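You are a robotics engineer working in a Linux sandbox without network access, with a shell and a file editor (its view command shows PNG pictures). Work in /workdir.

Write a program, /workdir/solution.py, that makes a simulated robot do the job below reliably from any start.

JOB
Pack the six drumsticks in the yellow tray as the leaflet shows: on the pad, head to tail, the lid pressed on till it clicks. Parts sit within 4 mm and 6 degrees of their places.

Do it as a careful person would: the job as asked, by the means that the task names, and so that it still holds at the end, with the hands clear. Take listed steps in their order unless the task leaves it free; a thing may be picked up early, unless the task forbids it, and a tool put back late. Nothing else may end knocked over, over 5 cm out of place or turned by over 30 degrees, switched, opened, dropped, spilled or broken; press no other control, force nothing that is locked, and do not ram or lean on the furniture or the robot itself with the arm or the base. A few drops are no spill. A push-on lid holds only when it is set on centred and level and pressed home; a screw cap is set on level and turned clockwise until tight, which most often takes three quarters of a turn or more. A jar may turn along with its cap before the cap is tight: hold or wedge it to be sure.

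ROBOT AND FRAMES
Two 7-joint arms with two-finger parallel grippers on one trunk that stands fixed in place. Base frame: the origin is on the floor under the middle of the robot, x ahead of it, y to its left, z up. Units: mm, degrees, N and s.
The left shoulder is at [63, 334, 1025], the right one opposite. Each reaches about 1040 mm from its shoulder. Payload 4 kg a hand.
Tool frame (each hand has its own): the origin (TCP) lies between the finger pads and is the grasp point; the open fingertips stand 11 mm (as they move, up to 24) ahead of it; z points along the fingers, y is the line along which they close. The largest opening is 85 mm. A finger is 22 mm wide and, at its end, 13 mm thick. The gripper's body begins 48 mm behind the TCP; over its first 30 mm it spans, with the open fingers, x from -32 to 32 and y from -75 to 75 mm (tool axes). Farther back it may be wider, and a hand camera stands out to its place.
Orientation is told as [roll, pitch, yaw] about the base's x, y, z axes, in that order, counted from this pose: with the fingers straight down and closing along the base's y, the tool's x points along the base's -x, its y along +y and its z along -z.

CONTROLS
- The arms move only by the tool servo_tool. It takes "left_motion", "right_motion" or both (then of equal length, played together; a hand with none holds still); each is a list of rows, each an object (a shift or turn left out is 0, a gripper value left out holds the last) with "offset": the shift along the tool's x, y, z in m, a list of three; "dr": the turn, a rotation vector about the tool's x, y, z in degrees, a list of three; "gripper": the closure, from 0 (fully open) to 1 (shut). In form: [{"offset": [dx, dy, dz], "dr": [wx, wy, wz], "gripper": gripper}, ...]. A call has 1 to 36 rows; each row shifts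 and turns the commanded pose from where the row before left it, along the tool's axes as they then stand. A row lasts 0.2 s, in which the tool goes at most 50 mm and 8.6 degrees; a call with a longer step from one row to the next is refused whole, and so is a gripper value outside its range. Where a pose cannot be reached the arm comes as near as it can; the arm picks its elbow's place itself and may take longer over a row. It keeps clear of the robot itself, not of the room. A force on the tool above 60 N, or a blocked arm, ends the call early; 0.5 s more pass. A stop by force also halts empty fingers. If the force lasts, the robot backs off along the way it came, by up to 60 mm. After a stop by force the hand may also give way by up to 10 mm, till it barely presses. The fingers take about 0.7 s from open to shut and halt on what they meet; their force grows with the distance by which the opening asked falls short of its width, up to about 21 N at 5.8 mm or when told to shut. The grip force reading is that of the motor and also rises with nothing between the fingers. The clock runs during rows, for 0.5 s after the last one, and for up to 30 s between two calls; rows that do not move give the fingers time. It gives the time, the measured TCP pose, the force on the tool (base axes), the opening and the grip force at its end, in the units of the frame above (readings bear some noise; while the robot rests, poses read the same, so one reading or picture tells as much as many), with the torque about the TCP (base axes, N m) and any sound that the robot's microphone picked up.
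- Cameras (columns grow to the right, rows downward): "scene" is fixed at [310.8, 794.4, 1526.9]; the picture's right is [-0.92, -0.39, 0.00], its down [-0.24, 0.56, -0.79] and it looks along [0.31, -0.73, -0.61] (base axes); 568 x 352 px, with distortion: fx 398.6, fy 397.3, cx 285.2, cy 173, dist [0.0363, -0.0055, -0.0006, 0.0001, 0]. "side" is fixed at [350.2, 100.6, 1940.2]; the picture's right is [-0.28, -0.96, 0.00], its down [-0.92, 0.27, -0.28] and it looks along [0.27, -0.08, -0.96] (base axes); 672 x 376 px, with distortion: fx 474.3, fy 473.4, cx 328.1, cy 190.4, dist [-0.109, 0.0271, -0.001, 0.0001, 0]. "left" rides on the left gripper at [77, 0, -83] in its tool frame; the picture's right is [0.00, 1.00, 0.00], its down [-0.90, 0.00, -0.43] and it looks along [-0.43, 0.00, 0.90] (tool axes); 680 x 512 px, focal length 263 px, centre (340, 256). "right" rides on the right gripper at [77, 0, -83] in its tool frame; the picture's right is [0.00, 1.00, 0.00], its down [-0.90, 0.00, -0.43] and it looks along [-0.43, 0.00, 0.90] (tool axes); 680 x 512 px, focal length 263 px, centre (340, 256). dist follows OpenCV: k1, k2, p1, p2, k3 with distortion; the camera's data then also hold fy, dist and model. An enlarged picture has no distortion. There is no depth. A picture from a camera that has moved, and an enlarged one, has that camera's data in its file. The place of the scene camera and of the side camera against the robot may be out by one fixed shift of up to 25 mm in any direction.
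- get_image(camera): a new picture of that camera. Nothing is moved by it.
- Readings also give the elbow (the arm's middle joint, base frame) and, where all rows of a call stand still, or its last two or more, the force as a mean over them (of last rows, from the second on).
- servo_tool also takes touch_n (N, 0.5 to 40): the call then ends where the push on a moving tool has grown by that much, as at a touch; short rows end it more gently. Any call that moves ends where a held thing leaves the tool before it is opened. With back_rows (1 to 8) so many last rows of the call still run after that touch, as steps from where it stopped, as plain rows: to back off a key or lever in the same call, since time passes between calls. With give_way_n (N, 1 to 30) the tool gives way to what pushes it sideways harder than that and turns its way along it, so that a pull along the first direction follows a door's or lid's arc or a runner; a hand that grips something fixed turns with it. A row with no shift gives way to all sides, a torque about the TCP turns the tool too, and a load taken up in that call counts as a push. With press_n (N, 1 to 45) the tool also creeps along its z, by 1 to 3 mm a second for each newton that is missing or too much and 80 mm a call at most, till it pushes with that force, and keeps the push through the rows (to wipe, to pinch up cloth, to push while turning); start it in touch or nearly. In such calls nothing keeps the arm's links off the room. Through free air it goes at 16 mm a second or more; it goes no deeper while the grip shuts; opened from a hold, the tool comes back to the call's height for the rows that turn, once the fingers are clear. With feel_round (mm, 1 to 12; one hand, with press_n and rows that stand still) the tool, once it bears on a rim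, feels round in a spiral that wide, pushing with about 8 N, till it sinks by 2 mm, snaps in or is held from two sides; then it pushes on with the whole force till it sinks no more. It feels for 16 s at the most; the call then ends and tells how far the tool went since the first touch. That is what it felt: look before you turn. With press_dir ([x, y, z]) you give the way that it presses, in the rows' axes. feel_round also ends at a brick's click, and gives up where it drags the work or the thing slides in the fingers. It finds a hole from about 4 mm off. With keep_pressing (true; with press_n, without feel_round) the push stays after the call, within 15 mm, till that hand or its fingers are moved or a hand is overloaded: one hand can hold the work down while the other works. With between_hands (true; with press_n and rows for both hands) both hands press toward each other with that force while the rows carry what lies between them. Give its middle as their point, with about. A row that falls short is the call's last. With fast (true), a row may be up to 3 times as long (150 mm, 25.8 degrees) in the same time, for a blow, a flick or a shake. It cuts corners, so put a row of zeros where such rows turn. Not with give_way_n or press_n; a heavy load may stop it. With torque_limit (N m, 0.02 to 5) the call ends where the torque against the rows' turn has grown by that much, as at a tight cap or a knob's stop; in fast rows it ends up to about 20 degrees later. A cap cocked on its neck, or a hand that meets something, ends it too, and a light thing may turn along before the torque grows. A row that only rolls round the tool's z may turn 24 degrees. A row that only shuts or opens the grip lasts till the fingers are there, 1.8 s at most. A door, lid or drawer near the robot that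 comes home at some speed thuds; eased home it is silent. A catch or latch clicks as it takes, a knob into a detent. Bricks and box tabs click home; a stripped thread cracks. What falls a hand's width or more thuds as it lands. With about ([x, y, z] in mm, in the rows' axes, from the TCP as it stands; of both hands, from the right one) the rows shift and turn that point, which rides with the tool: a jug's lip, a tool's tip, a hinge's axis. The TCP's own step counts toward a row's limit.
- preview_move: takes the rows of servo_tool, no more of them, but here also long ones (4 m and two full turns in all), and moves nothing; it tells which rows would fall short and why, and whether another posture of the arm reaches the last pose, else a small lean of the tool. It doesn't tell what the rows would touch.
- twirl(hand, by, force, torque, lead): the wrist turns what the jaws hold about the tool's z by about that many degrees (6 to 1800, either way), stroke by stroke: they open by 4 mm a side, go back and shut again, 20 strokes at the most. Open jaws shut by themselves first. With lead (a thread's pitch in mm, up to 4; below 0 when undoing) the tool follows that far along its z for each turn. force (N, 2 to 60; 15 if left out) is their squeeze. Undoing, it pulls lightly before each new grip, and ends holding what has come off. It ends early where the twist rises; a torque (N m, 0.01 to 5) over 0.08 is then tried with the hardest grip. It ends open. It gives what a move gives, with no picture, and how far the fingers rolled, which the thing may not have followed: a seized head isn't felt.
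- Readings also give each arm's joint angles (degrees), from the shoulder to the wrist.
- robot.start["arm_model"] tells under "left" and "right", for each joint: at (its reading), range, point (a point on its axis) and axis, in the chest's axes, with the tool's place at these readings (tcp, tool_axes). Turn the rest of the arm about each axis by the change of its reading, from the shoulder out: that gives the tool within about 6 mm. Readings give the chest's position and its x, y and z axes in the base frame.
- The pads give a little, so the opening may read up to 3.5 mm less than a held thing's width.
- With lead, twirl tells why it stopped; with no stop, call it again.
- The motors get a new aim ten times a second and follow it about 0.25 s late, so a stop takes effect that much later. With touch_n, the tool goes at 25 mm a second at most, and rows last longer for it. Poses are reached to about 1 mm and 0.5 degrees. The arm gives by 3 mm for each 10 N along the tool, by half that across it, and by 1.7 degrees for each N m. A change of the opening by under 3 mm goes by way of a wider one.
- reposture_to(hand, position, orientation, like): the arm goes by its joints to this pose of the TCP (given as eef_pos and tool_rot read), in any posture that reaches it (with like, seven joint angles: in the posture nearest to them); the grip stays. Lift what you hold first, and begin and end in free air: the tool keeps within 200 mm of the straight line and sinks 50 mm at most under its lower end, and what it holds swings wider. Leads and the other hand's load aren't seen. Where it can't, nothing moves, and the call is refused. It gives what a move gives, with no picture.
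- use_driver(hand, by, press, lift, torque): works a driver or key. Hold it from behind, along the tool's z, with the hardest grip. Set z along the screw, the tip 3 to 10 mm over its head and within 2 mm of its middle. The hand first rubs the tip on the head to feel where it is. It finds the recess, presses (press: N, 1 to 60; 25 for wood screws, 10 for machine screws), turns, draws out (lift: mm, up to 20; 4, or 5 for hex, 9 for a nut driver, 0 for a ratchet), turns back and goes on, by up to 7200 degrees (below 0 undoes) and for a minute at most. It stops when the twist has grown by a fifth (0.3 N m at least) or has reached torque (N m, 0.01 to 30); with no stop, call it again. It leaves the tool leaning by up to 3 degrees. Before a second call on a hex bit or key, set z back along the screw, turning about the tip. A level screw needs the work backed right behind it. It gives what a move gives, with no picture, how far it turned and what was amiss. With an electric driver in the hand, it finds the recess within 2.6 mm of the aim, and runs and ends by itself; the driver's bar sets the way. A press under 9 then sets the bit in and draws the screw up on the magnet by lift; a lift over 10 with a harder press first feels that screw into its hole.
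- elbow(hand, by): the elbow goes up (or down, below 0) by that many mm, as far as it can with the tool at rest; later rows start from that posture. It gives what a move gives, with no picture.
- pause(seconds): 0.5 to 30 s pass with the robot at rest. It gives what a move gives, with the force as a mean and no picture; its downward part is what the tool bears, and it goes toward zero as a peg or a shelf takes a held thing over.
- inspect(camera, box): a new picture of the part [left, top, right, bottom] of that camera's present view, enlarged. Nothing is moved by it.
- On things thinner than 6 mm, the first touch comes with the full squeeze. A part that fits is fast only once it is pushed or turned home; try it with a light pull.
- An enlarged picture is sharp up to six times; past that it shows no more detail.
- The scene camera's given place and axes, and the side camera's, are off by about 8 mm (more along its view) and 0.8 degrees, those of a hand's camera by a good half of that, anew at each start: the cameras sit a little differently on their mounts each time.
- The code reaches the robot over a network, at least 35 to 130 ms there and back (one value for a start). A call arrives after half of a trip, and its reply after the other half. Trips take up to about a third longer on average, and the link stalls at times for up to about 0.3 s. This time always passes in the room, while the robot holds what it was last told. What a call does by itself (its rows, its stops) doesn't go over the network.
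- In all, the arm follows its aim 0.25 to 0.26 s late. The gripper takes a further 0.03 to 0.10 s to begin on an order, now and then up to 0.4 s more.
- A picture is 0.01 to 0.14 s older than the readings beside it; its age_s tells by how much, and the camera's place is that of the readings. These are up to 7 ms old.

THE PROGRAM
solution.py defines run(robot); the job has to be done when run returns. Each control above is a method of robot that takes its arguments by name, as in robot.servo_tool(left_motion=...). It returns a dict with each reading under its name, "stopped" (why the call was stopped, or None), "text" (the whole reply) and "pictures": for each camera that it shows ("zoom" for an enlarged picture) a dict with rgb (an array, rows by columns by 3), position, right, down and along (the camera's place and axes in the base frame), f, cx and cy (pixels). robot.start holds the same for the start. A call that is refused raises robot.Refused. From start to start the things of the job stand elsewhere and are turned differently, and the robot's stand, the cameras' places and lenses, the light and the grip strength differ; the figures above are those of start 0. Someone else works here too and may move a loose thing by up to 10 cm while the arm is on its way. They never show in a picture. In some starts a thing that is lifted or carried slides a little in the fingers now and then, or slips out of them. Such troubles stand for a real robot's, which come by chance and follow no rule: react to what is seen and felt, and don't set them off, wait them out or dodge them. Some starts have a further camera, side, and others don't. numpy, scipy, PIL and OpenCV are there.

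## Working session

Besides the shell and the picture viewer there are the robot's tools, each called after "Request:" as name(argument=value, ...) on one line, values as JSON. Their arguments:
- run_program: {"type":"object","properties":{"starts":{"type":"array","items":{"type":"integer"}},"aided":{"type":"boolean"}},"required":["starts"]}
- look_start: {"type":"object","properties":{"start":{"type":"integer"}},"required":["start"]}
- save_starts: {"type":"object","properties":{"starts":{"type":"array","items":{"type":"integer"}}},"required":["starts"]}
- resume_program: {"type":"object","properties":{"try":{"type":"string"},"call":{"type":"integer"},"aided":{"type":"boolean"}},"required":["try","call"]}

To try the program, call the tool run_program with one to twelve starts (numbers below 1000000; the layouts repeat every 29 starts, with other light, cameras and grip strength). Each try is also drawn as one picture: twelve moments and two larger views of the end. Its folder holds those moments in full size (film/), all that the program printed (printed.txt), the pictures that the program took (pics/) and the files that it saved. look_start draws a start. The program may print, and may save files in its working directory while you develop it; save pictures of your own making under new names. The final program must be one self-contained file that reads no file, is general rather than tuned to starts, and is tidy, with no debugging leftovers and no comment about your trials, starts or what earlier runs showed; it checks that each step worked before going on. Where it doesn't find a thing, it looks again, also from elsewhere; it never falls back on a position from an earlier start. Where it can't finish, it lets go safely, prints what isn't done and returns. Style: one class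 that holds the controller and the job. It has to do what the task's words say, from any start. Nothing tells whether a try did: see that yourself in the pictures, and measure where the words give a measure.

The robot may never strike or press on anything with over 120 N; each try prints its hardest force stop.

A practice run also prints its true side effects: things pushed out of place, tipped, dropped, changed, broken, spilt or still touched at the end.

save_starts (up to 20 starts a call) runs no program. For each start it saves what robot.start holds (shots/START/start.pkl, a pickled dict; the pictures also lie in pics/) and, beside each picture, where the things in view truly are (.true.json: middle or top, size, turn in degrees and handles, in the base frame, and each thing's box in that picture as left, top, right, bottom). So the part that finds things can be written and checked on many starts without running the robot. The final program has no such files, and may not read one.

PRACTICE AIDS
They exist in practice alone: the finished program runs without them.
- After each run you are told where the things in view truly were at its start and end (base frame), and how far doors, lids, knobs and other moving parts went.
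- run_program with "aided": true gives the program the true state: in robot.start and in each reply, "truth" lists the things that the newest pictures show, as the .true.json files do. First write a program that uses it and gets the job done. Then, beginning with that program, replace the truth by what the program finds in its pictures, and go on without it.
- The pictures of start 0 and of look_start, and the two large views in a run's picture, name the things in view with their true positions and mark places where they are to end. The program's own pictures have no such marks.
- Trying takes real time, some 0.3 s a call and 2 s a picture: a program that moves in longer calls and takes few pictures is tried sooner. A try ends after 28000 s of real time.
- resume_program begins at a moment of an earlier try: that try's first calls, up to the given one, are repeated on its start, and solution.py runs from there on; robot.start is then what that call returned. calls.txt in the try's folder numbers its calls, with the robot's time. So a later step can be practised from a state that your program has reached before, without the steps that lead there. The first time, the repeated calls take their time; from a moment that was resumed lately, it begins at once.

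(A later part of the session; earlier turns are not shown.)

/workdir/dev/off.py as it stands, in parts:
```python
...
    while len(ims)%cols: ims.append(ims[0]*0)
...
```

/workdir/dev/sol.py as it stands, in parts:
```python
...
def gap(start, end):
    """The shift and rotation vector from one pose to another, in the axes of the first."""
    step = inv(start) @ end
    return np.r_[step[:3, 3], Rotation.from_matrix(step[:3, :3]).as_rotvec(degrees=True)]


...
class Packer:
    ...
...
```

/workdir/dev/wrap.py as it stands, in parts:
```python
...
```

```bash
            poses = frame(start[:3, 3] + np.outer(share, shift) + bow, axes)
            room, strain = self.room(poses, hull), self.strain(hand, poses)
            spare = min(25, self.room(start, hull) - 2, room[-1] - 2)
            ways.append((max(spare - room.min(), 0) + 20 * max(strain.max() - 1, 0) + back / 200, poses))
        return min(ways, key=lambda way: way[0])[1]

    @staticmethod
    def rows(start, poses):
        steps = (gap(a, b) for a, b in zip([start, *poses], poses))
        return [{'offset': (step[:3] / 1000).tolist(), 'dr': step[3:].tolist()} for step in steps]

    def follow(self, hand, poses, **limits):
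        """Goes through the poses; False if something stopped the arm."""
        self.parked.discard(hand)
        rows = self.rows(self.tool(hand), poses)
        for first in range(0, len(rows), 36):
            if self.call('servo_tool', **{f'{hand}_motion': rows[first:first + 36]}, **limits)['stopped']:
                return False
        return True

    def glide(self, hand, goal, stride=15, **limits):
        """A short, straight move."""
        start = self.tool(hand)
        step = gap(start, goal)
        shares = self.shares(norm(step[:3]), 2 * norm(step[3:]), stride)
        return self.follow(hand, [start @ nudge(share * step) for share in shares], **limits)

    def settle(self, hand, goal, touch=5):
        """Goes to the goal gently and exactly; False if the hand meets something."""
        for _ in range(4):
            if near(self.tool(hand), goal, 0.7, 0.4):
                break
            if not self.glide(hand, goal, stride=5, touch_n=touch):
                return False
        return True

    def rise(self, hand, height=LIFT):
        return self.glide(hand, raised(self.tool(hand), height))

    def travel(self, hand, goal):
        """A long move through free air; tells whether the hand got there."""
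        roll = self.state[f'{hand}_joint angles'][6]
        done = self.follow(hand, self.route(hand, self.tool(hand), roll, goal, self.load))
        return done and near(self.tool(hand), goal, 10, 4)

    def park(self, hand):
        """Takes the hand out of the way and eases the arm's posture."""
        if hand in self.parked:
            return
        position = np.array([400, 400 * SIDES[hand], 1120.0])
        home = frame(position, pointing(180, (0, 0)))
        self.travel(hand, home)
        joints = self.state[f'{hand}_joint angles']
        if joints[1] < 0 or abs(joints[4]) > 25 or not near(self.tool(hand), home, 15, 5):
            try:
                self.call('reposture_to', hand=hand, position=position.tolist(),
                          orientation=[0, 0, 180], like=EASY_JOINTS)
            except self.robot.Refused:
                pass
        self.parked.add(hand)

    def make_way(self, hand):
        self.park('left' if hand == 'right' else 'right')

    # ------------------------------------------------------------------------------ seeing

    def look(self, hand):
        """A picture of the hand's camera, with its colours balanced and the gripper masked."""
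        shot = self.robot.get_image(camera=hand)['pictures'][hand]
        axes = Rotation.from_matrix(np.array([shot['right'], shot['down'], shot['along']]).T)
        rgb = cv2.GaussianBlur(shot['rgb'].astype(np.float32), (0, 0), 0.8)
        if hand not in self.balance:
            top, low = rgb.max(2), rgb.min(2)
            grey = rgb[(low > 50) & (top < 240) & (low > 0.7 * top)]
            self.balance[hand] = np.median(grey.mean(1, keepdims=True) / grey, axis=0)
        rgb = np.minimum(rgb * self.balance[hand], 255 * self.balance[hand].min())
        r, g, b = rgb.transpose(2, 0, 1)
        picture = Record(hand=hand, given=frame(shot['position'], axes.as_matrix()), rgb=rgb,
                         f=shot['f'], centre=np.array([shot['cx'], shot['cy']]) - 0.5,
                         channels=np.dstack([np.minimum(r, g) - b, rgb.min(2), r - g, r - b, r]),
                         clear=np.ones(r.shape, np.float32))
        self.bias[hand] = inv(self.reading(hand)) @ picture.given @ inv(CAMERA)
        half, tip = self.opening(hand) / 2, fingertip(self.opening(hand))
        pieces = (box((-11, 11), (half, half + 8), (tip, tip - 38)),
                  box((-14, 14), (half + 5, half + 18), (tip - 20, tip - 45)),
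                  np.vstack([box((-20, 20), (half - 3, half + 34), (tip - 38,)),
                             box((20,), (half / 2, 130), (-58, -80))]),
                  box((32,), (0, 40), (-60, -85)))
        for piece, side in product(pieces, (1, -1)):
            self.cover(picture, moved(self.tool(hand), piece * (1, side, 1)))
        return picture

    def camera(self, picture):
        return picture.given @ self.mount[picture.hand]

    def project(self, picture, points):
        """Pixels of points; those behind the camera land far outside the picture."""
        local = moved(inv(self.camera(picture)), points)
        pixels = picture.f * local[..., :2] / np.maximum(local[..., 2:], 1) + picture.centre
        return np.where(local[..., 2:] > 1, pixels.clip(-9000, 9000), -9000).astype(np.float32)

    def cover(self, picture, points):
        """Masks the part of a picture that a body with these corners hides."""
        hull = cv2.convexHull(self.project(picture, points).round().astype(np.int32))
        cv2.fillConvexPoly(picture.clear, hull, 0)
        cv2.polylines(picture.clear, [hull], True, 0, 3)

    @staticmethod
    def outline(kind, eye):
        """A thing's outline as seen from a point in its frame: points, normals and edge colours."""
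        if kind == 'drumstick':
            facing = (SKIN_NORMALS * (SKIN - eye)).sum(-1)
            both = np.dstack([SKIN, SKIN_NORMALS])
            found = []
            for a, b in ((np.s_[:-1], np.s_[1:]), (np.s_[:, :-1], np.s_[:, 1:])):
                turns = facing[a] * facing[b] < 0
                share = facing[a][turns] / (facing[a][turns] - facing[b][turns])
                found.append(both[a][turns] + share[:, None] * (both[b][turns] - both[a][turns]))
            found = np.vstack(found)
            return found[:, :3], unit(found[:, 3:]), np.tile(SKIN_EDGE, (len(found), 1))
        if kind == 'lid':
            x, y = np.divide(LABEL, 2)
            top = bottom = LID[2]
            line, corner = y - STRIPE, 2
            edges = [((-x, line), (-x, -y), WHITE_EDGE), ((-x, -y), (x, -y), WHITE_EDGE),
                     ((x, -y), (x, line), WHITE_EDGE), ((x, line), (x, y), RED_EDGE),
                     ((x, y), (-x, y), RED_EDGE), ((-x, y), (-x, line), RED_EDGE),
                     ((-x, line), (x, line), RED_EDGE)]
        else:
            size, colour, corner = (TRAY, YELLOW_EDGE, 14) if kind == 'tray' else (PAD, WHITE_EDGE, 3)
            x, y, top, bottom = size[0] / 2, size[1] / 2, size[2], 0
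            corners = [(-x, -y), (x, -y), (x, y), (-x, y)]
            edges = [(corners[side - 1], corners[side], colour) for side in range(4)]
        points, normals, colours = [], [], []
        for start, end, colour in edges:
            start, end = np.r_[start, top], np.r_[end, top]
            length, along = norm(end - start), unit(end - start)
            if (eye - start) @ np.cross(along, UP) > 0:
                start[2] = bottom
            stations = np.linspace(corner, length - corner, int(8 + length / 8))
            points.append(start + np.outer(stations, along))
            normals += [unit(np.cross(along, eye - start))] * len(stations)
            colours += [colour] * len(stations)
        return np.vstack(points), np.array(normals), np.array(colours)

    def trace(self, kind, pose, pictures, offsets):
        """For the outline's points in view: the edge strength at offsets across the outline,
        how a step of the pose shifts them, and how exact they are. Also the share in view."""
        traces, in_view = [], 0
        for picture in pictures:
            eye = (inv(pose) @ self.camera(picture))[:3, 3]
            points, normals, colours = self.outline(kind, eye)
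            pixels = self.project(picture, moved(pose, points[:, None] + offsets[:, None] * normals[:, None]))
            clear = cv2.remap(picture.clear, pixels, None, cv2.INTER_LINEAR) > 0.99
            shown = clear[:, len(offsets) // 2]
            if shown.mean() < 0.2:
                continue
            grain = norm(points - eye, axis=1) / picture.f
            blur = max(0.8 * np.median(grain) / TRACE_STEP, 1)
            values = cv2.remap(picture.channels, pixels, None, cv2.INTER_LINEAR, None, cv2.BORDER_REPLICATE)
            fall = -4 * blur * ndimage.gaussian_filter1d(values, blur, axis=1, order=1, mode='nearest')
            strength = (fall * colours[:, None]).max(2).clip(0) * clear
            levers = np.hstack([normals, np.radians(np.cross(points, normals))])
            traces.append((strength[shown], levers[shown], 0.3 + 0.7 * grain[shown]))
            in_view = max(in_view, shown.mean())
        return [np.concatenate(column) for column in zip(*traces)], in_view

    def fit(self, kind, guess, pictures, spread):
        """The pose near the guess whose outline lies best on the pictures' edges, with the share
        of the outline that edges support and the weight of each of its degrees of freedom."""
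        pose, result = guess, Record(pose=guess, support=0, in_view=0, weight=np.zeros((6, 6)))
        for search in (1, 0.3, 0, 0, 0):
            span = 4 + search * (2 * spread[:3].max() + 2 * spread[3:].max())
            middle = int(span / TRACE_STEP)
            offsets = np.arange(-middle, middle + 1) * TRACE_STEP
            traces, in_view = self.trace(kind, pose, pictures, offsets)
            if not traces:
                break
            strength, levers, slack = traces
            peaks = strength >= ndimage.maximum_filter1d(strength, 5, axis=1)
            edges = peaks * strength ** 2 / (strength ** 2 + 12 ** 2)
            if search:
                pose = pose @ nudge(self.best_step(edges, levers, search * spread, gap(guess, pose) / spread, spread))
                continue
            pull = edges * np.exp(-0.5 * (offsets / (1.5 * slack[:, None])) ** 2)
            errors, trust = offsets[pull.argmax(1)], pull.max(1)
            weights = 0.3 * trust / slack ** 2
            weight = levers.T @ (weights[:, None] * levers)
            step = np.linalg.solve(weight + np.diag(spread ** -2.0),
                                   levers.T @ (weights * errors) - gap(guess, pose) / spread ** 2)
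            pose = pose @ nudge(step)
            result = Record(pose=pose, support=trust.mean(), in_view=in_view, weight=weight)
        return result

    def best_step(self, edges, levers, reach, strayed, spread):
        """Tries many steps of a pose, ever closer to the best, for the one that meets most edges."""
        points, middle = np.arange(len(edges)), edges.shape[1] // 2
        steps = np.zeros((1, 6))
        for scale in (1, 0.4, 0.2, 0.1):
            jitter = self.random.normal(size=(1200, 6)) * reach * scale
            steps = np.vstack([steps, np.resize(steps, jitter.shape) + jitter])
            width = max(middle * scale / 10, 2)
            field = ndimage.maximum_filter1d(edges, int(2 * width) | 1, axis=1)
            field = ndimage.gaussian_filter1d(field, width, axis=1)
            columns = np.rint(steps @ levers.T / TRACE_STEP + middle).astype(int).clip(0, 2 * middle)
            score = field[points, columns].mean(1) - 0.004 * ((strayed + steps / spread) ** 2).sum(1)
            steps = steps[np.argsort(-score)[:20]]
        return steps[0]

    @staticmethod
    def tint(kind, picture):
        """How much each pixel has the thing's colour, from 0 to 1."""
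        yellow, white, red, warm, _ = picture.channels.transpose(2, 0, 1)
        top = picture.rgb.max(2) + 10
        if kind == 'tray':
            value = (yellow / top - 0.12) / 0.25
        elif kind == 'pad':
            value = white / np.percentile(white, 97)
        elif kind == 'lid':
            value = (np.minimum(red, warm) / top - 0.25) / 0.25
        else:
            value = np.minimum((warm / top - 0.03) / 0.12, (red - 0.35 * warm) / top / 0.03)
        return value.clip(0, 1).astype(np.float32) * picture.clear

    def spot(self, kind, picture, height):
        """Scores and rough poses of the places where a thing standing at this height may be."""
        cell = 3
        points, _, colours = self.outline(kind, np.array([0, 0, 1e4]))
        if kind == 'lid':
            points = points[colours @ RED_EDGE > 0]
        points = points[np.argsort(heading(points - points.mean(0)))]
        xs, ys = np.meshgrid(np.arange(330, 1050, cell), np.arange(-810, 810, cell))
        ground = np.dstack([xs, ys, np.full(xs.shape, height + points[:, 2].mean())])
        view = cv2.remap(self.tint(kind, picture), self.project(picture, ground), None, cv2.INTER_LINEAR)
        half = int(norm(points[:, :2], axis=1).max() / cell) + 5
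        yaws, scores = np.arange(0, 360 if kind in ('drumstick', 'lid') else 180, 10), []
        for yaw in yaws:
            shape = np.zeros((2 * half + 1, 2 * half + 1), np.uint8)
            corners = moved(flat(0, 0, 0, yaw), points)[:, :2] / cell + half
            cv2.fillPoly(shape, [np.rint(corners).astype(np.int32)], 1)
            inside = shape - cv2.erode(shape, np.ones((15, 15)))
            around = cv2.dilate(shape, np.ones((7, 7))) - shape
            scores.append(cv2.filter2D(view, -1, inside / inside.sum() - around / around.sum(),
                                       borderType=cv2.BORDER_CONSTANT))
        best, turned = np.max(scores, axis=0), np.argmax(scores, axis=0)
        peaks = (best >= ndimage.maximum_filter(best, 11)) & (best > 0.25)
        return [(score, flat(x, y, height, yaw))
                for score, x, y, yaw in zip(best[peaks], xs[peaks], ys[peaks], yaws[turned[peaks]])]

    def find(self, kind, pictures, heights=None):
        """Fits of all things of this kind in the pictures, the surest first."""
        if heights is None:
            heights = [self.counter + {'tray': 0, 'pad': 12}.get(kind, 4)]
        hints = [hint for picture, height in product(pictures, heights)
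                 for hint in self.spot(kind, picture, height)
                 if self.room(hint[1], np.zeros((1, 3))) > 0]
        tried, fits, found = [], [], []
        for _, pose in sorted(hints, key=lambda hint: -hint[0]):
            if len(tried) < (24 if kind == 'drumstick' else 8) and not any(near(pose, old, 10, 15) for old in tried):
                tried.append(pose)
                fits.append(self.fit(kind, pose, pictures, ROUGH))
        for fit in sorted(fits, key=lambda fit: -fit.support):
            if self.sure(fit) and not any(near(fit.pose, other.pose, 30) for other in found):
                found.append(fit)
        return found

    @staticmethod
    def sure(fit, support=0.55):
        return fit.support > support and fit.in_view > 0.45

    def find_leaflet(self, pictures):
        """The plane of the leaflet's face, from the print matched between neighbouring pictures."""
        sift, rays, cloud = cv2.SIFT_create(2000), [], [np.zeros((0, 3))]
        for picture in pictures:
            grey = picture.rgb.mean(2).astype(np.uint8)
            marks, looks = sift.detectAndCompute(grey, picture.clear.astype(np.uint8))
            pixels = (cv2.KeyPoint_convert(marks) - picture.centre) / picture.f
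            camera = self.camera(picture)
            rays.append((camera[:3, 3], unit(np.c_[pixels, np.ones(len(marks))] @ camera[:3, :3].T), looks))
        for (eye, ways, looks), (other_eye, other_ways, other_looks) in zip(rays, rays[1:]):
            pairs = np.array([(best.queryIdx, best.trainIdx)
                              for best, second in cv2.BFMatcher().knnMatch(looks, other_looks, k=2)
                              if best.distance < 0.8 * second.distance], int).reshape(-1, 2)
            a, b = ways[pairs[:, 0]], other_ways[pairs[:, 1]]
            across = np.cross(a, b)
            depth = (np.cross(other_eye - eye, b) * across).sum(1) / ((across ** 2).sum(1) + 1e-9)
            meet = (np.abs(unit(across) @ (other_eye - eye)) < 5) & (depth > 150) & (depth < 900)
            cloud.append(eye + depth[meet, None] * a[meet])
        cloud = np.vstack(cloud)
        cloud = cloud[cloud[:, 2] > self.counter + 20]
        if len(cloud) < 20:
            return None
        trios = cloud[self.random.integers(len(cloud), size=(2000, 3))]
        normals = unit(np.cross(trios[:, 1] - trios[:, 0], trios[:, 2] - trios[:, 0]))
        on_plane = np.abs(np.einsum('tpi,ti->tp', cloud - trios[:, :1], normals)) < 4
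        face = cloud[on_plane[np.argmax(on_plane.sum(1) * (np.abs(normals[:, 0]) > 0.6))]]
        if len(face) < 15:
            return None
        axes = np.linalg.svd(face - face.mean(0), full_matrices=False)[2].T
        return frame(face.mean(0), axes * -np.sign(axes[0, 2]))

    # ------------------------------------------------------------------- knowing the scene

    def sweep(self):
        """Pictures of the counter from a row of stations, which differ from sweep to sweep."""
        x, y, z = ((450, 0, 1130), (500, 70, 1080), (410, -60, 1160))[self.surveys % 3]
        self.surveys += 1
        pictures = []
        for hand, side in SIDES.items():
            self.make_way(hand)
            for station in (400, 230, 60)[::side]:
                self.travel(hand, frame((x + 60, side * (station + y), z), pointing(180, (0, -35))))
                pictures.append(self.look(hand))
        return pictures

    def vantages(self, hand):
        """Tool poses from which the hand's camera sees the whole tray from above."""
        count = 6000
        x, y, z = np.divide(TRAY, (2, 2, 1))
        eyes = moved(self.tray, self.random.uniform((15 - x, 10 - y, 190), (x - 15, y - 10, 300), (count, 3)))
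        axes = pointing(self.random.uniform(-180, 180, count), self.random.uniform(-35, 35, (count, 2)))
        poses = frame(eyes - axes @ CAMERA[:3, 3], axes)
        corners = moved(inv(poses @ CAMERA) @ self.tray, box((-x, x), (-y, y), (z,)))
        right, down = np.moveaxis(corners[..., :2] / corners[..., 2:], -1, 0)
        framed = ((np.abs(right) < 1.15) & (down > -0.85) & (down < 0.3)).all(1) & ((down < 0.1).sum(1) > 2)
        return poses[framed & (self.effort(hand, poses) < 7) & (poses[:, 2, 3] > self.counter + 105)]

    def calibrate(self, hand):
        """Finds how the camera sits on its mount, by views of the tray from many sides."""
        self.make_way(hand)
        poses = self.vantages(hand)
        if len(poses) < 6:
            return False
        traits = np.hstack([poses[:, :3, :3].reshape(-1, 9), poses[:, :3, 3] / 150])
        chosen = [0]
        for _ in range(6):
            chosen.append(norm(traits[:, None] - traits[chosen], axis=2).min(1).argmax())
        poses = poses[chosen[1:]]
        views = []
        for pose in poses[np.argsort(self.posture(hand, poses).roll)]:
            self.travel(hand, pose)
            picture = self.look(hand)
            fit = self.fit('tray', self.tray, [picture], np.array([8, 8, 8, 1, 1, 2]))
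            if not self.sure(fit):
                self.track_tray(picture)
                return False
            self.tray = flat(*fit.pose[:3, 3], heading(fit.pose[:, 0]))
            views.append((picture.given, inv(self.camera(picture)) @ fit.pose,
                          np.linalg.cholesky(fit.weight + 1e-6 * np.eye(6)).T))

        def misfit(values):
            mount, tray = nudge(values[:6]), flat(*values[6:])
            return np.concatenate([root @ gap(given @ mount @ seen, tray) for given, seen, root in views]
                                  + [values[:6] / (8, 8, 8, 1, 1, 1)])

        best = least_squares(misfit, np.r_[np.zeros(6), self.tray[:3, 3], heading(self.tray[:, 0])])
        if norm(best.fun) > 15:
            return False
        self.mount[hand], self.tray = nudge(best.x[:6]), flat(*best.x[6:])
        self.counter = self.tray[2, 3]
        return True

    def track_tray(self, picture):
        """Measures the tray anew; if it isn't where it was, seeks it in the whole picture."""
        fit = self.fit('tray', self.tray, [picture], STANDING)
        if not self.sure(fit, 0.7):
            fit = max([fit] + self.find('tray', [picture]), key=lambda fit: fit.support)
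        if self.sure(fit):
            self.tray = flat(*fit.pose[:2, 3], self.counter, self.same_way(fit.pose))
        return self.sure(fit)

    def same_way(self, tray):
        """The tray's heading, taking the end that was called its front before."""
        before = heading(self.tray[:, 0])
        return before + wrap(2 * (heading(tray[:, 0]) - before)) / 2

    def take_stock(self, pictures):
        """Lists the parts in these pictures that are still to be packed."""
        for fit in self.find('tray', pictures)[:1]:
            self.tray = flat(*fit.pose[:2, 3], self.counter, self.same_way(fit.pose))
        for kind in PARTS:
            places = [self.tray @ FILLING[step].place for step in self.packed if FILLING[step].kind == kind]
            poses = [fit.pose for fit in self.find(kind, pictures)
                     if not any(near(fit.pose, place, 20) for place in places)]
            self.loose[kind] = poses[:(6 if kind == 'drumstick' else 1) - len(places)]

    def get_bearings(self):
        """Finds the tray and the leaflet, calibrates both cameras and finds the parts."""
        for _ in range(3):
            pictures = self.sweep()
            trays = [fit for picture in pictures
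                     for fit in self.find('tray', [picture], SHOULDER[2] - np.arange(110, 280, 25))]
            if trays:
                tray = max(trays, key=lambda fit: fit.support * fit.in_view).pose
                self.tray, self.counter = flat(*tray[:3, 3], heading(tray[:, 0])), tray[2, 3]
                self.leaflet = self.find_leaflet(pictures)
            if self.leaflet is None:
                continue
            if all(self.calibrate(hand) or self.calibrate(hand) for hand in ('right', 'left')):
                leaflet, tray = self.find_leaflet(pictures), self.tray
                self.take_stock(pictures)
                self.leaflet, self.tray = self.leaflet if leaflet is None else leaflet, tray
                return True
        return False
E
cat > dev/wrap.py <<'E'


# ===== development wrapper =====
import pickle, time
np.set_printoptions(suppress=True, precision=1, linewidth=200)
def tpose(t): return flat(t['centre'][0], t['centre'][1], t['foot_top_z'][0], t['yaw'])
NAMES = {'tray': 'yellow meat tray', 'pad': 'white soaker pad', 'lid': 'clear pack lid', 'drumstick': 'chicken drumstick'}
class Spy:
    def __init__(s, r): s._r = r; s.last = None
    def __getattr__(s, n): return getattr(s._r, n)
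    def get_image(s, **k): s.last = s._r.get_image(**k); return s.last
class Dev(Packer):
    def __init__(self, robot):
        super().__init__(Spy(robot)); self.meta = []; self.things = []; self.t0 = time.time()
    def log(self, *a): print('%5.0f' % self.state['time'], *a, flush=True)
    def look(self, hand):
        p = super().look(hand); o = self.robot.last; s = o['pictures'][hand]
        p.n = len(self.meta); p.truth = o.get('truth')
        m = {k: v for k, v in s.items() if k != 'rgb'}
        m.update(png=cv2.imencode('.png', s['rgb'])[1], hand=hand, truth=p.truth, mount=self.mount[hand], tray=self.tray, counter=self.counter,
                 state={k: v for k, v in self.state.items() if k.startswith(hand) or k == 'time'}, caller=__import__('sys')._getframe(1).f_code.co_name,
                 load=None if self.load is None else dict(vars(self.load)))
        self.meta.append(m); return p
    def dump(self): pickle.dump(dict(meta=self.meta, mount=self.mount, leaflet=self.leaflet, counter=self.counter), open('meta.pkl', 'wb'))
    def travel(self, hand, goal):
        ok = super().travel(hand, goal)
        if not ok: self.log('TRAVEL failed', hand, goal[:3, 3], gap(self.tool(hand), goal), self.state[hand + '_joint angles'], (self.state['stopped'] or '')[:90])
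        return ok
    def call(self, control, **k):
        o = super().call(control, **k)
        if control == 'reposture_to': self.log('reposture', k['hand'], o[k['hand'] + '_joint angles'])
        if o.get('heard'): self.log('HEARD', o['heard'])
        return o
    def calibrate(self, hand):
        ok = super().calibrate(hand); self.log('calib', hand, ok, gap(np.eye(4), self.mount[hand]).round(2).tolist(), self.tray[:3, 3], round(heading(self.tray[:, 0]), 1)); return ok
    def find_leaflet(self, pictures):
        L = super().find_leaflet(pictures)
        if L is None: self.log('no leaflet')
        else:
            n, p = L[:3, 2], L[:3, 3]
            self.log('leaflet foot x %.1f slope %.3f dy %.3f' % (p[0] - (n[2] * (840 - p[2])) / n[0], -n[2] / n[0], -n[1] / n[0]))
        return L
    def take_stock(self, pictures):
        super().take_stock(pictures); self.log('stock', {k: len(v) for k, v in self.loose.items()})
E
cat > dev/t4.py <<'E'
def run(robot):
    d = Dev(robot)
    try: print(d.get_bearings(), time.time()-d.t0)
    finally: d.dump()
E
cat > dev/off.py <<'E'
exec(open('/workdir/dev/sol.py').read()); exec(open('/workdir/dev/wrap.py').read())
class Fake:
    start={}
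    def get_image(s,camera): return {'pictures':{camera:s.shot}}
def old_picture(P,s):
    h=s['hand']; P.robot.shot=s; e=Rotation.from_matrix(s['tool'][:3,:3]@DOWN).as_euler('xyz',degrees=True)
    P.state={h+'_eef_pos':s['tool'][:3,3],h+'_tool_rot':e,h+'_gripper_width':s.get('width',85)}
    p=P.look(h); p.truth=s.get('truth'); return p
def picture(P,m):
    s=dict(m); s['rgb']=cv2.imdecode(m['png'],1); P.robot.shot=s; P.state=m['state']
    p=P.look(m['hand']); p.truth=m['truth']; return p
def load(run):
    D=pickle.load(open('/workdir/runs/%s/meta.pkl'%run,'rb')); P=Packer(Fake()); P.mount=D['mount']; P.counter=D['counter']; P.leaflet=D['leaflet']
    for h in SIDES:
        for m in [m for m in D['meta'] if m['hand']==h][:1]: picture(P,m)
    return P,D['meta']
def draw(P,p,items,text=''):
    im=p.rgb[...,::-1].astype(np.uint8).copy(); im[(p.clear==0)&(np.indices(p.clear.shape).sum(0)%8==0)]=(120,0,120)
    for kind,pose,*c in items:
        pts=P.outline(kind,(inv(pose)@P.camera(p))[:3,3])[0]
        for u in P.project(p,moved(pose,pts)): cv2.circle(im,(int(round(u[0]*16)),int(round(u[1]*16))),16,c[0] if c else (0,255,0),-1,cv2.LINE_AA,4)
    cv2.putText(im,text,(5,20),0,0.6,(0,0,255),2); return im
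def sheet(ims,name='a',cols=3,sc=1):
    ims=list(ims)
    while len(ims)%cols: ims.append(ims[0]*0)
    im=np.vstack([np.hstack(ims[i:i+cols]) for i in range(0,len(ims),cols)])
    cv2.imwrite('/workdir/view/%s.png'%name,cv2.resize(im,None,fx=sc,fy=sc,interpolation=cv2.INTER_AREA))
E
cat > dev/t5.py <<'E'
from off import *
print(CAMERA)
S=pickle.load(open('/workdir/runs/008_start0/shots.pkl','rb')); mt=pickle.load(open('/workdir/dev/cal0.pkl','rb'))
P=Packer(Fake()); P.mount={h:nudge(mt[h]) for h in mt}; P.balance={h:np.ones(3,np.float32) for h in mt}
rg=np.random.default_rng(1)
for s in S:
    p=old_picture(P,s); kind={'pad':'pad','leg':'drumstick','lid':'lid'}[s['tag'][:3]]
    c=[tpose(t) for t in s['truth'] if t['name']==NAMES[kind]]
    T=min(c,key=lambda T:norm((moved(T,np.array([PARTS[kind].hold],float))[0]-s['tool'][:3,3])*(1,1,.2)))
    sp=LYING if s['tag'].split()[1] in('hover','placed') else HELD
    t0=time.time(); F=[P.fit(kind,T@nudge(rg.normal(size=6)*sp),[p],sp) for i in range(4)]; dt=(time.time()-t0)/4
    G=np.array([gap(T,f.pose) for f in F])
    o='%-13s %.2f %.2f %s sd %s'%(s['tag'],F[0].support,F[0].in_view,np.median(G,0),G.std(0).max().round(1))
    if s['tag'].split()[1] in('over','low','placed','touch'):
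        T=[tpose(t) for t in s['truth'] if t['name']==NAMES['tray']][0]; f=P.fit('tray',T@nudge(rg.normal(size=6)*STANDING),[p],STANDING); o+=' tray %.2f %.2f %s'%(f.support,f.in_view,gap(T,f.pose)[[0,1,2,5]])
    print(o)
print(dt)
E
cd dev; python3 t5.py
```

```text
[[  0.   -0.9  -0.4  77. ]
 [  1.    0.    0.    0. ]
 [  0.   -0.4   0.9 -83. ]
 [  0.    0.    0.    1. ]]
pad hover     0.98 1.00 [-0.7  0.8  1.1  0.1  0.1  0.5] sd 0.8
pad gripped   0.99 0.88 [-0.8  0.7  0.9  0.2 -0.2  0.5] sd 0.8
pad lifted    0.99 0.88 [-0.7  1.2  1.6 -0.7 -0.5  0.3] sd 0.4
pad over      0.98 0.89 [ 0.2 -0.1  1.3 -0.2 -0.4  0.7] sd 0.3 tray 0.79 0.73 [0.  0.2 0.2 0.2]
pad low       0.99 0.87 [-0.2  0.1  0.7  0.1 -0.4  0.4] sd 2.0 tray 0.98 0.27 [-3.7  0.   0.2  0.3]
pad placed    0.99 1.00 [ 0.4  0.   0.3 -0.5 -0.6  0.5] sd 1.0 tray 0.96 0.75 [-0.2  0.4  0.3  0.2]
leg0 hover    0.93 1.00 [-1.  -0.1  1.6  0.8  0.5 -0.6] sd 2.7
leg0 gripped  0.89 0.84 [-0.9  0.1  1.5  1.3  0.6 -0.5] sd 2.2
leg0 lifted   0.67 0.85 [-1.3 -0.2  2.1 -0.2  0.9 -0.8] sd 0.5
leg0 over     0.86 0.83 [-2.1  0.3  2.7 -0.1  0.8 -0.4] sd 1.3 tray 0.69 0.70 [-0.7  1.2 -0.3 -0.6]
leg0 low      0.86 0.85 [-0.9  0.9  3.   0.9  1.3 -0.9] sd 1.7 tray 0.92 0.44 [-1.2  1.6 -0.5 -0.5]
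leg0 placed   0.79 1.00 [-0.5  0.8  1.8  0.8 -0.2 -0.9] sd 1.2 tray 0.92 0.72 [-1.1  0.8  0.  -0.7]
leg2 hover    0.86 1.00 [ 2.  -0.1  0.2  0.3 -1.  -0.6] sd 1.5
leg2 gripped  0.80 0.86 [ 1.5 -0.4  1.6 -0.3 -0.1 -0.4] sd 1.1
leg2 lifted   0.51 0.83 [ 1.   0.   2.2  0.9  0.  -0.6] sd 2.1
leg2 over     0.88 0.84 [-1.4  0.2  2.2  1.2  0.9 -0.1] sd 1.7 tray 0.77 0.71 [-0.7  3.3  0.2 -1. ]
leg2 low      0.72 0.85 [ 2.4  0.1  0.7 -0.1  0.4 -0.2] sd 3.5 tray 0.80 0.52 [-1.1  1.9  0.2 -0.8]
leg2 placed   0.84 1.00 [ 0.2  0.5  1.8  1.  -0.  -0.2] sd 1.6 tray 0.78 0.72 [-0.5  1.7  0.3 -0.6]
leg4 hover    0.93 1.00 [-1.1  1.   0.5  0.6 -0.1 -0.5] sd 2.2
leg4 gripped  0.91 0.84 [-0.6  0.6  0.9 -1.5 -0.2 -0.7] sd 0.5
leg4 lifted   0.86 0.83 [-0.6  1.   1.   1.4 -0.8 -0.5] sd 0.4
leg4 over     0.86 0.83 [-0.2  1.2  1.4  1.5 -0.9 -0.4] sd 0.9 tray 0.87 0.82 [-1.5 -0.3  0.6 -0.6]
leg4 low      0.87 0.84 [-0.6  1.4  1.   0.1  0.4 -0.1] sd 0.9 tray 0.69 0.43 [-0.9 -1.8  0.  -0.3]
leg4 placed   0.88 1.00 [-1.2  1.6  0.1  1.   1.9 -0.2] sd 2.2 tray 0.96 0.83 [-1.6 -0.5  0.6 -0.6]
leg1 hover    0.91 1.00 [-1.4  0.4  0.6 -0.8 -1.8 -0.4] sd 1.8
leg1 gripped  0.85 0.83 [-0.8  0.4  0.6  0.6  0.4 -0.6] sd 0.7
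leg1 lifted   0.88 0.84 [-0.7  0.3  1.   0.2 -0.2 -0.6] sd 1.5
leg1 over     0.87 0.82 [ 0.9 -0.4  0.9  0.9 -0.7 -1.1] sd 1.2 tray 0.88 0.82 [-1.1 -1.1  0.3 -0.7]
leg1 low      0.89 0.84 [ 0.3 -0.2  2.1  0.6 -0.1 -1. ] sd 0.4 tray 0.47 0.47 [-1.1 -0.6  0.1 -0.9]
leg1 placed   0.85 1.00 [ 0.3 -0.6  2.1  0.8 -1.8 -0.7] sd 1.6 tray 0.98 0.85 [-0.9 -0.8  0.5 -0.6]
leg3 hover    0.90 1.00 [-1.7  0.2 -0.6 -0.5  0.7 -0.5] sd 1.2
leg3 gripped  0.85 0.84 [-1.   0.1  0.2 -0.5  0.8 -0.7] sd 2.0
leg3 lifted   0.86 0.84 [-1.2  0.9  0.7  0.8 -0.2 -0.2] sd 1.6
leg3 over     0.83 0.83 [ 1.  -0.   0.6  0.7 -0.  -1. ] sd 1.9 tray 0.88 0.89 [-1.6 -0.9  0.6 -0.6]
leg3 low      0.90 0.83 [ 1.  -0.4  1.2  0.3 -0.2 -0.7] sd 1.3 tray 0.83 0.29 [-1.1  0.1  0.7 -0.5]
leg3 placed   0.88 1.00 [ 0.5 -1.3  0.2 -0.2  2.4 -1.2] sd 2.0 tray 0.98 0.94 [-1.5 -0.9  0.7 -0.7]
leg5 hover    0.87 1.00 [ 2.9 -1.1 -0.1 -0.7 -0.4 -0.4] sd 1.5
leg5 gripped  0.52 0.93 [ 1.6 -0.3  1.6  0.   0.3 -0.6] sd 5.4
leg5 lifted   0.90 0.86 [ 1.3  0.1  2.1  1.1  0.4 -0.8] sd 2.0
leg5 over     0.79 0.85 [-0.6 -1.   3.7  0.7  1.2 -1. ] sd 1.5 tray 0.69 0.65 [-2.  -4.2  0.9 -0.6]
leg5 low      0.86 0.85 [-0.5 -1.1  3.6 -0.2  1.4 -0.4] sd 0.6 tray 0.92 0.47 [-0.8 -6.3 -1.1 -0.1]
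leg5 placed   0.82 1.00 [ 1.1 -0.6  2.   0.4  0.8 -0.5] sd 1.8 tray 0.91 0.70 [-1.4 -3.9 -0.3 -0.1]
lid hover     0.94 1.00 [-1.  -0.4  2.  -0.9  0.2  0.4] sd 1.0
lid gripped   0.94 0.90 [-0.7  0.8  1.6  0.2 -0.1  0.5] sd 0.7
lid lifted    0.93 0.89 [-0.6  0.4  1.6 -1.6 -0.3  0.5] sd 0.8
lid over      0.81 0.90 [-0.4 -0.9  3.4 -0.   0.5  0.8] sd 0.5 tray 0.60 0.84 [ 0.6 -0.3  0.8  0.6]
lid low       0.84 0.90 [-0.9 -1.3  2.5 -0.2  0.4  0.7] sd 0.7 tray 0.61 0.73 [ 0.7 -0.1  0.5  0.6]
lid touch     0.84 0.90 [-1.2 -0.9  2.2 -0.9  0.4  0.7] sd 0.9 tray 0.71 0.71 [ 0.1 -0.   0.9  0.4]
lid pressed   0.84 0.90 [-0.8 -0.2  2.1  1.   0.5  0.7] sd 0.5
lid placed    0.88 1.00 [-0.1 -2.   1.7 -1.3 -0.2  0.5] sd 1.6 tray 0.64 0.83 [0.4 0.3 0.5 0.6]
0.04461604356765747
```

```bash
cd /workdir; cat dev/sol.py dev/wrap.py dev/t4.py > solution.py
```

```text
(no output)
```

Request:
run_program(starts=[0,2,9,23], aided=true)

```text
start 0: the program ran to its end; ended at 178 s after 77 calls; force stops 0; side effects: none; picture: runs/011_start0/film.png
truly, at the start (base frame, mm): yellow meat tray middle [617.0, 26.0, 855.0], turned -38.0 degrees; white soaker pad middle [554.0, 358.0, 859.0], turned -88.0 degrees; chicken drumstick middle [576.0, -207.0, 862.0], turned 7.0 degrees; chicken drumstick middle [574.0, -295.0, 862.0], turned -12.0 degrees; chicken drumstick middle [578.0, -382.0, 862.0], turned 176.0 degrees; chicken drumstick middle [710.0, -209.0, 862.0], turned -174.0 degrees; chicken drumstick middle [708.0, -297.0, 862.0], turned 9.0 degrees; chicken drumstick middle [709.0, -384.0, 862.0], turned -6.0 degrees; clear pack lid middle [689.0, 363.0, 867.0], turned -88.0 degrees; steel chicken tray middle [642.0, -295.0, 846.0], turned -90.0 degrees
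truly, at the end (base frame, mm): yellow meat tray middle [617.0, 26.0, 855.0], turned -38.0 degrees; white soaker pad middle [554.0, 358.0, 859.0], turned -88.0 degrees; chicken drumstick middle [576.0, -207.0, 862.0], turned 7.0 degrees; chicken drumstick middle [574.0, -295.0, 862.0], turned -12.0 degrees; chicken drumstick middle [578.0, -382.0, 862.0], turned 176.0 degrees; chicken drumstick middle [710.0, -209.0, 862.0], turned -174.0 degrees; chicken drumstick middle [708.0, -297.0, 862.0], turned 9.0 degrees; chicken drumstick middle [709.0, -384.0, 862.0], turned -6.0 degrees; clear pack lid middle [689.0, 363.0, 867.0], turned -88.0 degrees; steel chicken tray middle [642.0, -295.0, 846.0], turned -90.0 degrees; drumstick pack leaflet middle [882.0, -10.0, 973.0], turned -90.0 degrees
   27 leaflet foot x 757.1 slope 0.707 dy 0.037
   68 calib right False [0.0, 0.0, 0.0, 0.0, 0.0, 0.0] [624.7  17.  830.9] 141.9
   92 calib right False [0.0, 0.0, 0.0, 0.0, 0.0, 0.0] [615.2  26.7 851.8] 141.8
  114 leaflet foot x 771.5 slope 0.599 dy 0.042
  150 calib right True [-3.23, -2.77, 12.66, -0.01, -0.01, 0.08] [615.6  26.3 838.8] 141.7
  178 calib left True [0.31, -2.96, 1.87, 0.13, 0.42, 0.06] [617.2  26.7 839.4] 141.7
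  178 leaflet foot x 781.4 slope 0.591 dy 0.009
  178 stock {'pad': 1, 'drumstick': 6, 'lid': 1}
True 323.33456778526306

start 2: the program ran to its end; ended at 104 s after 51 calls; force stops 0; side effects: none; picture: runs/011_start2/film.png
truly, at the start (base frame, mm): yellow meat tray middle [718.0, 96.0, 855.0], turned 85.0 degrees; white soaker pad middle [607.0, 375.0, 859.0], turned -90.0 degrees; chicken drumstick middle [626.0, -157.0, 862.0], turned 7.0 degrees; chicken drumstick middle [624.0, -245.0, 862.0], turned -12.0 degrees; chicken drumstick middle [628.0, -332.0, 862.0], turned 176.0 degrees; chicken drumstick middle [760.0, -159.0, 862.0], turned -174.0 degrees; chicken drumstick middle [758.0, -247.0, 862.0], turned 9.0 degrees; chicken drumstick middle [759.0, -423.0, 858.0], turned 15.0 degrees; clear pack lid middle [742.0, 375.0, 867.0], turned -90.0 degrees; steel chicken tray middle [692.0, -245.0, 846.0], turned -90.0 degrees
truly, at the end (base frame, mm): yellow meat tray middle [718.0, 96.0, 855.0], turned 85.0 degrees; white soaker pad middle [607.0, 375.0, 859.0], turned -90.0 degrees; chicken drumstick middle [626.0, -157.0, 862.0], turned 7.0 degrees; chicken drumstick middle [624.0, -245.0, 862.0], turned -12.0 degrees; chicken drumstick middle [628.0, -332.0, 862.0], turned 176.0 degrees; chicken drumstick middle [760.0, -159.0, 862.0], turned -174.0 degrees; chicken drumstick middle [758.0, -247.0, 862.0], turned 9.0 degrees; chicken drumstick middle [759.0, -423.0, 858.0], turned 15.0 degrees; clear pack lid middle [742.0, 375.0, 867.0], turned -90.0 degrees; drumstick pack leaflet middle [932.0, 40.0, 973.0], turned -90.0 degrees; steel chicken tray middle [692.0, -245.0, 846.0], turned -90.0 degrees; blue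 parts tray middle [692.0, 375.0, 849.0], turned -90.0 degrees
   27 leaflet foot x 834.7 slope 0.565 dy -0.009
   67 calib right False [0.0, 0.0, 0.0, 0.0, 0.0, 0.0] [710.7  95.4 842.2] 85.4
   83 calib right True [-0.81, 2.54, 5.32, -0.25, 0.45, 0.23] [717.2  96.7 839.7] 85.1
  104 calib left True [-4.58, -4.78, -5.43, -0.5, 0.48, 0.29] [718.4  97.  840.3] 85.0
  104 leaflet foot x 832.7 slope 0.555 dy 0.002
  104 stock {'pad': 1, 'drumstick': 6, 'lid': 1}
True 219.41078901290894

start 9: the program ran to its end; ended at 99 s after 40 calls; force stops 0; side effects: none; picture: runs/011_start9/film.png
truly, at the start (base frame, mm): yellow meat tray middle [631.0, 15.0, 855.0], turned 19.0 degrees; white soaker pad middle [557.0, 325.0, 859.0], turned -90.0 degrees; chicken drumstick middle [576.0, -207.0, 862.0], turned 7.0 degrees; chicken drumstick middle [556.0, -308.0, 862.0], turned 32.0 degrees; chicken drumstick middle [671.0, -468.0, 858.0], turned -7.0 degrees; chicken drumstick middle [710.0, -209.0, 862.0], turned -174.0 degrees; chicken drumstick middle [708.0, -297.0, 862.0], turned 9.0 degrees; chicken drumstick middle [709.0, -384.0, 862.0], turned -6.0 degrees; clear pack lid middle [692.0, 325.0, 867.0], turned -90.0 degrees; steel chicken tray middle [642.0, -295.0, 846.0], turned -90.0 degrees
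truly, at the end (base frame, mm): yellow meat tray middle [631.0, 15.0, 855.0], turned 19.0 degrees; white soaker pad middle [557.0, 325.0, 859.0], turned -90.0 degrees; chicken drumstick middle [576.0, -207.0, 862.0], turned 7.0 degrees; chicken drumstick middle [556.0, -308.0, 862.0], turned 32.0 degrees; chicken drumstick middle [671.0, -468.0, 858.0], turned -7.0 degrees; chicken drumstick middle [710.0, -209.0, 862.0], turned -174.0 degrees; chicken drumstick middle [708.0, -297.0, 862.0], turned 9.0 degrees; chicken drumstick middle [709.0, -384.0, 862.0], turned -6.0 degrees; clear pack lid middle [692.0, 325.0, 867.0], turned -90.0 degrees; drumstick pack leaflet middle [882.0, -10.0, 973.0], turned -90.0 degrees; steel chicken tray middle [642.0, -295.0, 846.0], turned -90.0 degrees; blue parts tray middle [642.0, 325.0, 849.0], turned -90.0 degrees; measuring jug middle [1060.0, 80.0, 912.0], turned -90.0 degrees
   12 reposture right [-6.3, 4.5, 6.2, 88.3, -0.6, 87.4, 12.5]
   33 leaflet foot x 784.1 slope 0.576 dy 0.037
   75 calib right True [-0.43, -5.66, -4.01, 0.42, 0.11, -0.12] [629.8  14.4 838. ] 18.8
   99 calib left True [4.71, 0.92, -9.67, 0.1, -0.18, 0.19] [631.   15.9 839.7] 18.9
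   99 leaflet foot x 781.9 slope 0.581 dy 0.000
   99 stock {'pad': 1, 'drumstick': 6, 'lid': 1}
True 199.8098223209381

start 23: the program ran to its end; ended at 91 s after 39 calls; force stops 0; side effects: none; picture: runs/011_start23/film.png
truly, at the start (base frame, mm): yellow meat tray middle [627.0, 216.0, 855.0], turned -12.0 degrees; white soaker pad middle [561.0, 499.0, 859.0], turned -91.0 degrees; chicken drumstick middle [674.0, 35.0, 858.0], turned -32.0 degrees; chicken drumstick middle [574.0, -145.0, 862.0], turned -12.0 degrees; chicken drumstick middle [578.0, -232.0, 862.0], turned 176.0 degrees; chicken drumstick middle [710.0, -59.0, 862.0], turned -174.0 degrees; chicken drumstick middle [708.0, -147.0, 862.0], turned 9.0 degrees; chicken drumstick middle [709.0, -234.0, 862.0], turned -6.0 degrees; clear pack lid middle [696.0, 496.0, 867.0], turned -91.0 degrees; steel chicken tray middle [642.0, -145.0, 846.0], turned -90.0 degrees
truly, at the end (base frame, mm): yellow meat tray middle [627.0, 216.0, 855.0], turned -12.0 degrees; white soaker pad middle [561.0, 499.0, 859.0], turned -91.0 degrees; chicken drumstick middle [674.0, 35.0, 858.0], turned -32.0 degrees; chicken drumstick middle [574.0, -145.0, 862.0], turned -12.0 degrees; chicken drumstick middle [578.0, -232.0, 862.0], turned 176.0 degrees; chicken drumstick middle [710.0, -59.0, 862.0], turned -174.0 degrees; chicken drumstick middle [708.0, -147.0, 862.0], turned 9.0 degrees; chicken drumstick middle [709.0, -234.0, 862.0], turned -6.0 degrees; clear pack lid middle [696.0, 496.0, 867.0], turned -91.0 degrees; blue parts tray middle [646.0, 497.0, 849.0], turned -91.0 degrees; drumstick pack leaflet middle [882.0, 140.0, 973.0], turned -90.0 degrees; steel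 chicken tray middle [642.0, -145.0, 846.0], turned -90.0 degrees
   28 leaflet foot x 785.4 slope 0.569 dy -0.005
   66 calib right True [3.62, -0.32, 1.11, 0.53, -0.16, -0.34] [626.3 215.4 838.7] 168.2
   91 calib left True [-0.22, 0.85, -4.25, -0.08, 0.23, 0.03] [627.  216.7 840. ] 168.0
   91 leaflet foot x 781.8 slope 0.583 dy 0.004
   91 stock {'pad': 1, 'drumstick': 6, 'lid': 1}
True 186.64506483078003
```

```bash
cd /workdir/dev; cat > t6.py <<'E'
from off import *
for run in ('011_start0','011_start2'):
    P,M=load(run); ims=[]; mt=dict(P.mount)
    for i,m in enumerate(M):
        if m['caller']!='calibrate' or m['hand']!='right': continue
        P.mount=dict(mt); P.mount[m['hand']]=m['mount']
        p=picture(P,m); T=[tpose(t) for t in m['truth'] if t['name']==NAMES['tray']][0]
        f=P.fit('tray',m['tray'],[p],np.array([8,8,8,1,1,2])); ims.append(draw(P,p,[('tray',m['tray'],(255,0,0)),('tray',f.pose)],'%d %.2f'%(i,f.support)))
        P.mount=dict(mt); g=P.fit('tray',T,[p],np.array([3,3,3,1,1,1]))
        print(i,'%.2f %.2f'%(f.support,f.in_view),f.pose[:3,3],'| calibrated %.2f'%g.support,g.pose[:3,3]-T[:3,3],gap(T,g.pose)[3:].round(2).tolist())
    sheet(ims[:9],run)
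E
python3 t6.py
```

```text
6 0.63 1.00 [622.2  13.  810. ] | calibrated 0.98 [-1.4  0.2 -1. ] [-0.13, 0.03, -0.26]
7 0.61 1.00 [626.5   7.1 807.2] | calibrated 0.98 [-1.2  0.2 -1.6] [0.04, -0.11, -0.29]
8 0.58 1.00 [627.8  -3.2 818.8] | calibrated 0.98 [-1.4  0.4 -1.3] [-0.16, -0.16, -0.26]
9 0.98 1.00 [616.9  19.7 850.1] | calibrated 0.98 [-1.1  0.2 -1.3] [-0.01, -0.12, -0.32]
10 0.73 1.00 [618.3  18.2 823.4] | calibrated 0.98 [-1.6  0.1 -1.4] [-0.11, -0.16, -0.23]
11 0.70 1.00 [625.1  16.6 830.7] | calibrated 0.97 [-1.3  0.2 -1.2] [0.1, 0.2, -0.23]
12 0.98 0.97 [607.4  27.7 849. ] | calibrated 0.98 [-1.5 -0.1 -1.3] [-0.01, 0.21, -0.29]
13 0.98 0.94 [607.4  24.9 849.1] | calibrated 0.98 [-1.4  0.3 -1.2] [-0.16, 0.02, -0.33]
14 0.98 0.95 [615.8  22.7 851.5] | calibrated 0.98 [-1.3  0.9 -1. ] [-0.11, -0.16, -0.3]
15 0.98 0.99 [618.1  17.  848. ] | calibrated 0.98 [-1.3 -0.  -1.6] [0.05, 0.06, -0.26]
16 0.98 1.00 [615.3  28.5 851.4] | calibrated 0.98 [-1.5  0.  -1.7] [-0.14, -0.07, -0.19]
17 0.98 1.00 [615.1  26.7 851.9] | calibrated 0.98 [-1.3 -0.1 -1.4] [0.15, 0.13, -0.24]
24 0.98 0.97 [606.7  28.2 848.5] | calibrated 0.98 [-1.4  0.3 -1.2] [-0.06, 0.11, -0.3]
25 0.98 1.00 [610.   25.2 850.5] | calibrated 0.98 [-1.3  0.3 -1.4] [-0.18, -0.07, -0.22]
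26 0.98 1.00 [622.   22.2 849.8] | calibrated 0.98 [-1.3  0.1 -1.2] [0.09, 0.09, -0.18]
27 0.98 1.00 [618.5  29.1 851.4] | calibrated 0.98 [-1.4  0.4 -1.3] [-0.14, -0.09, -0.27]
28 0.98 0.94 [620.3  20.7 850. ] | calibrated 0.98 [-1.3  0.4 -1.2] [0.09, 0.01, -0.28]
29 0.98 1.00 [618.1  22.4 851.4] | calibrated 0.98 [-1.3  0.2 -1.2] [-0.06, 0.08, -0.28]
6 0.98 0.97 [721.   95.1 844.3] | calibrated 0.98 [-0.7  0.3 -0.6] [0.05, -0.04, 0.04]
7 0.80 1.00 [730.2  89.6 825.5] | calibrated 0.98 [-0.9  0.8 -1. ] [-0.02, 0.02, 0.08]
8 0.97 1.00 [723.   94.8 843.6] | calibrated 0.97 [-0.1  0.4 -0.4] [-0.58, -0.42, 0.16]
9 0.98 0.97 [721.7  97.5 845. ] | calibrated 0.98 [-0.7  0.3 -0.7] [-0.17, -0.11, 0.16]
10 0.97 0.98 [721.7  96.2 845.5] | calibrated 0.98 [-0.4  0.6 -0.1] [-0.42, -0.5, 0.17]
11 0.98 0.96 [710.7  95.4 842.2] | calibrated 0.98 [-1.2  0.2 -1.2] [-0.33, -0.42, 0.2]
12 0.98 1.00 [720.4  95.4 844.9] | calibrated 0.98 [-0.9  0.5 -0.5] [-0.05, -0.03, 0.14]
13 0.98 0.97 [721.   98.  844.9] | calibrated 0.98 [-0.8  0.7 -0.8] [0.0, 0.04, 0.03]
14 0.97 1.00 [721.1  95.4 844.9] | calibrated 0.97 [-0.9  0.8 -0. ] [0.55, -0.04, 0.05]
15 0.98 1.00 [721.5  96.1 845.2] | calibrated 0.98 [-0.6  0.8 -0.4] [-0.14, -0.22, 0.2]
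16 0.98 1.00 [721.2  97.7 846. ] | calibrated 0.98 [-0.9  0.5  0. ] [0.01, -0.3, 0.14]
17 0.98 1.00 [718.9 100.6 845.6] | calibrated 0.98 [-0.8  0.8 -0.6] [-0.22, -0.27, 0.11]
```

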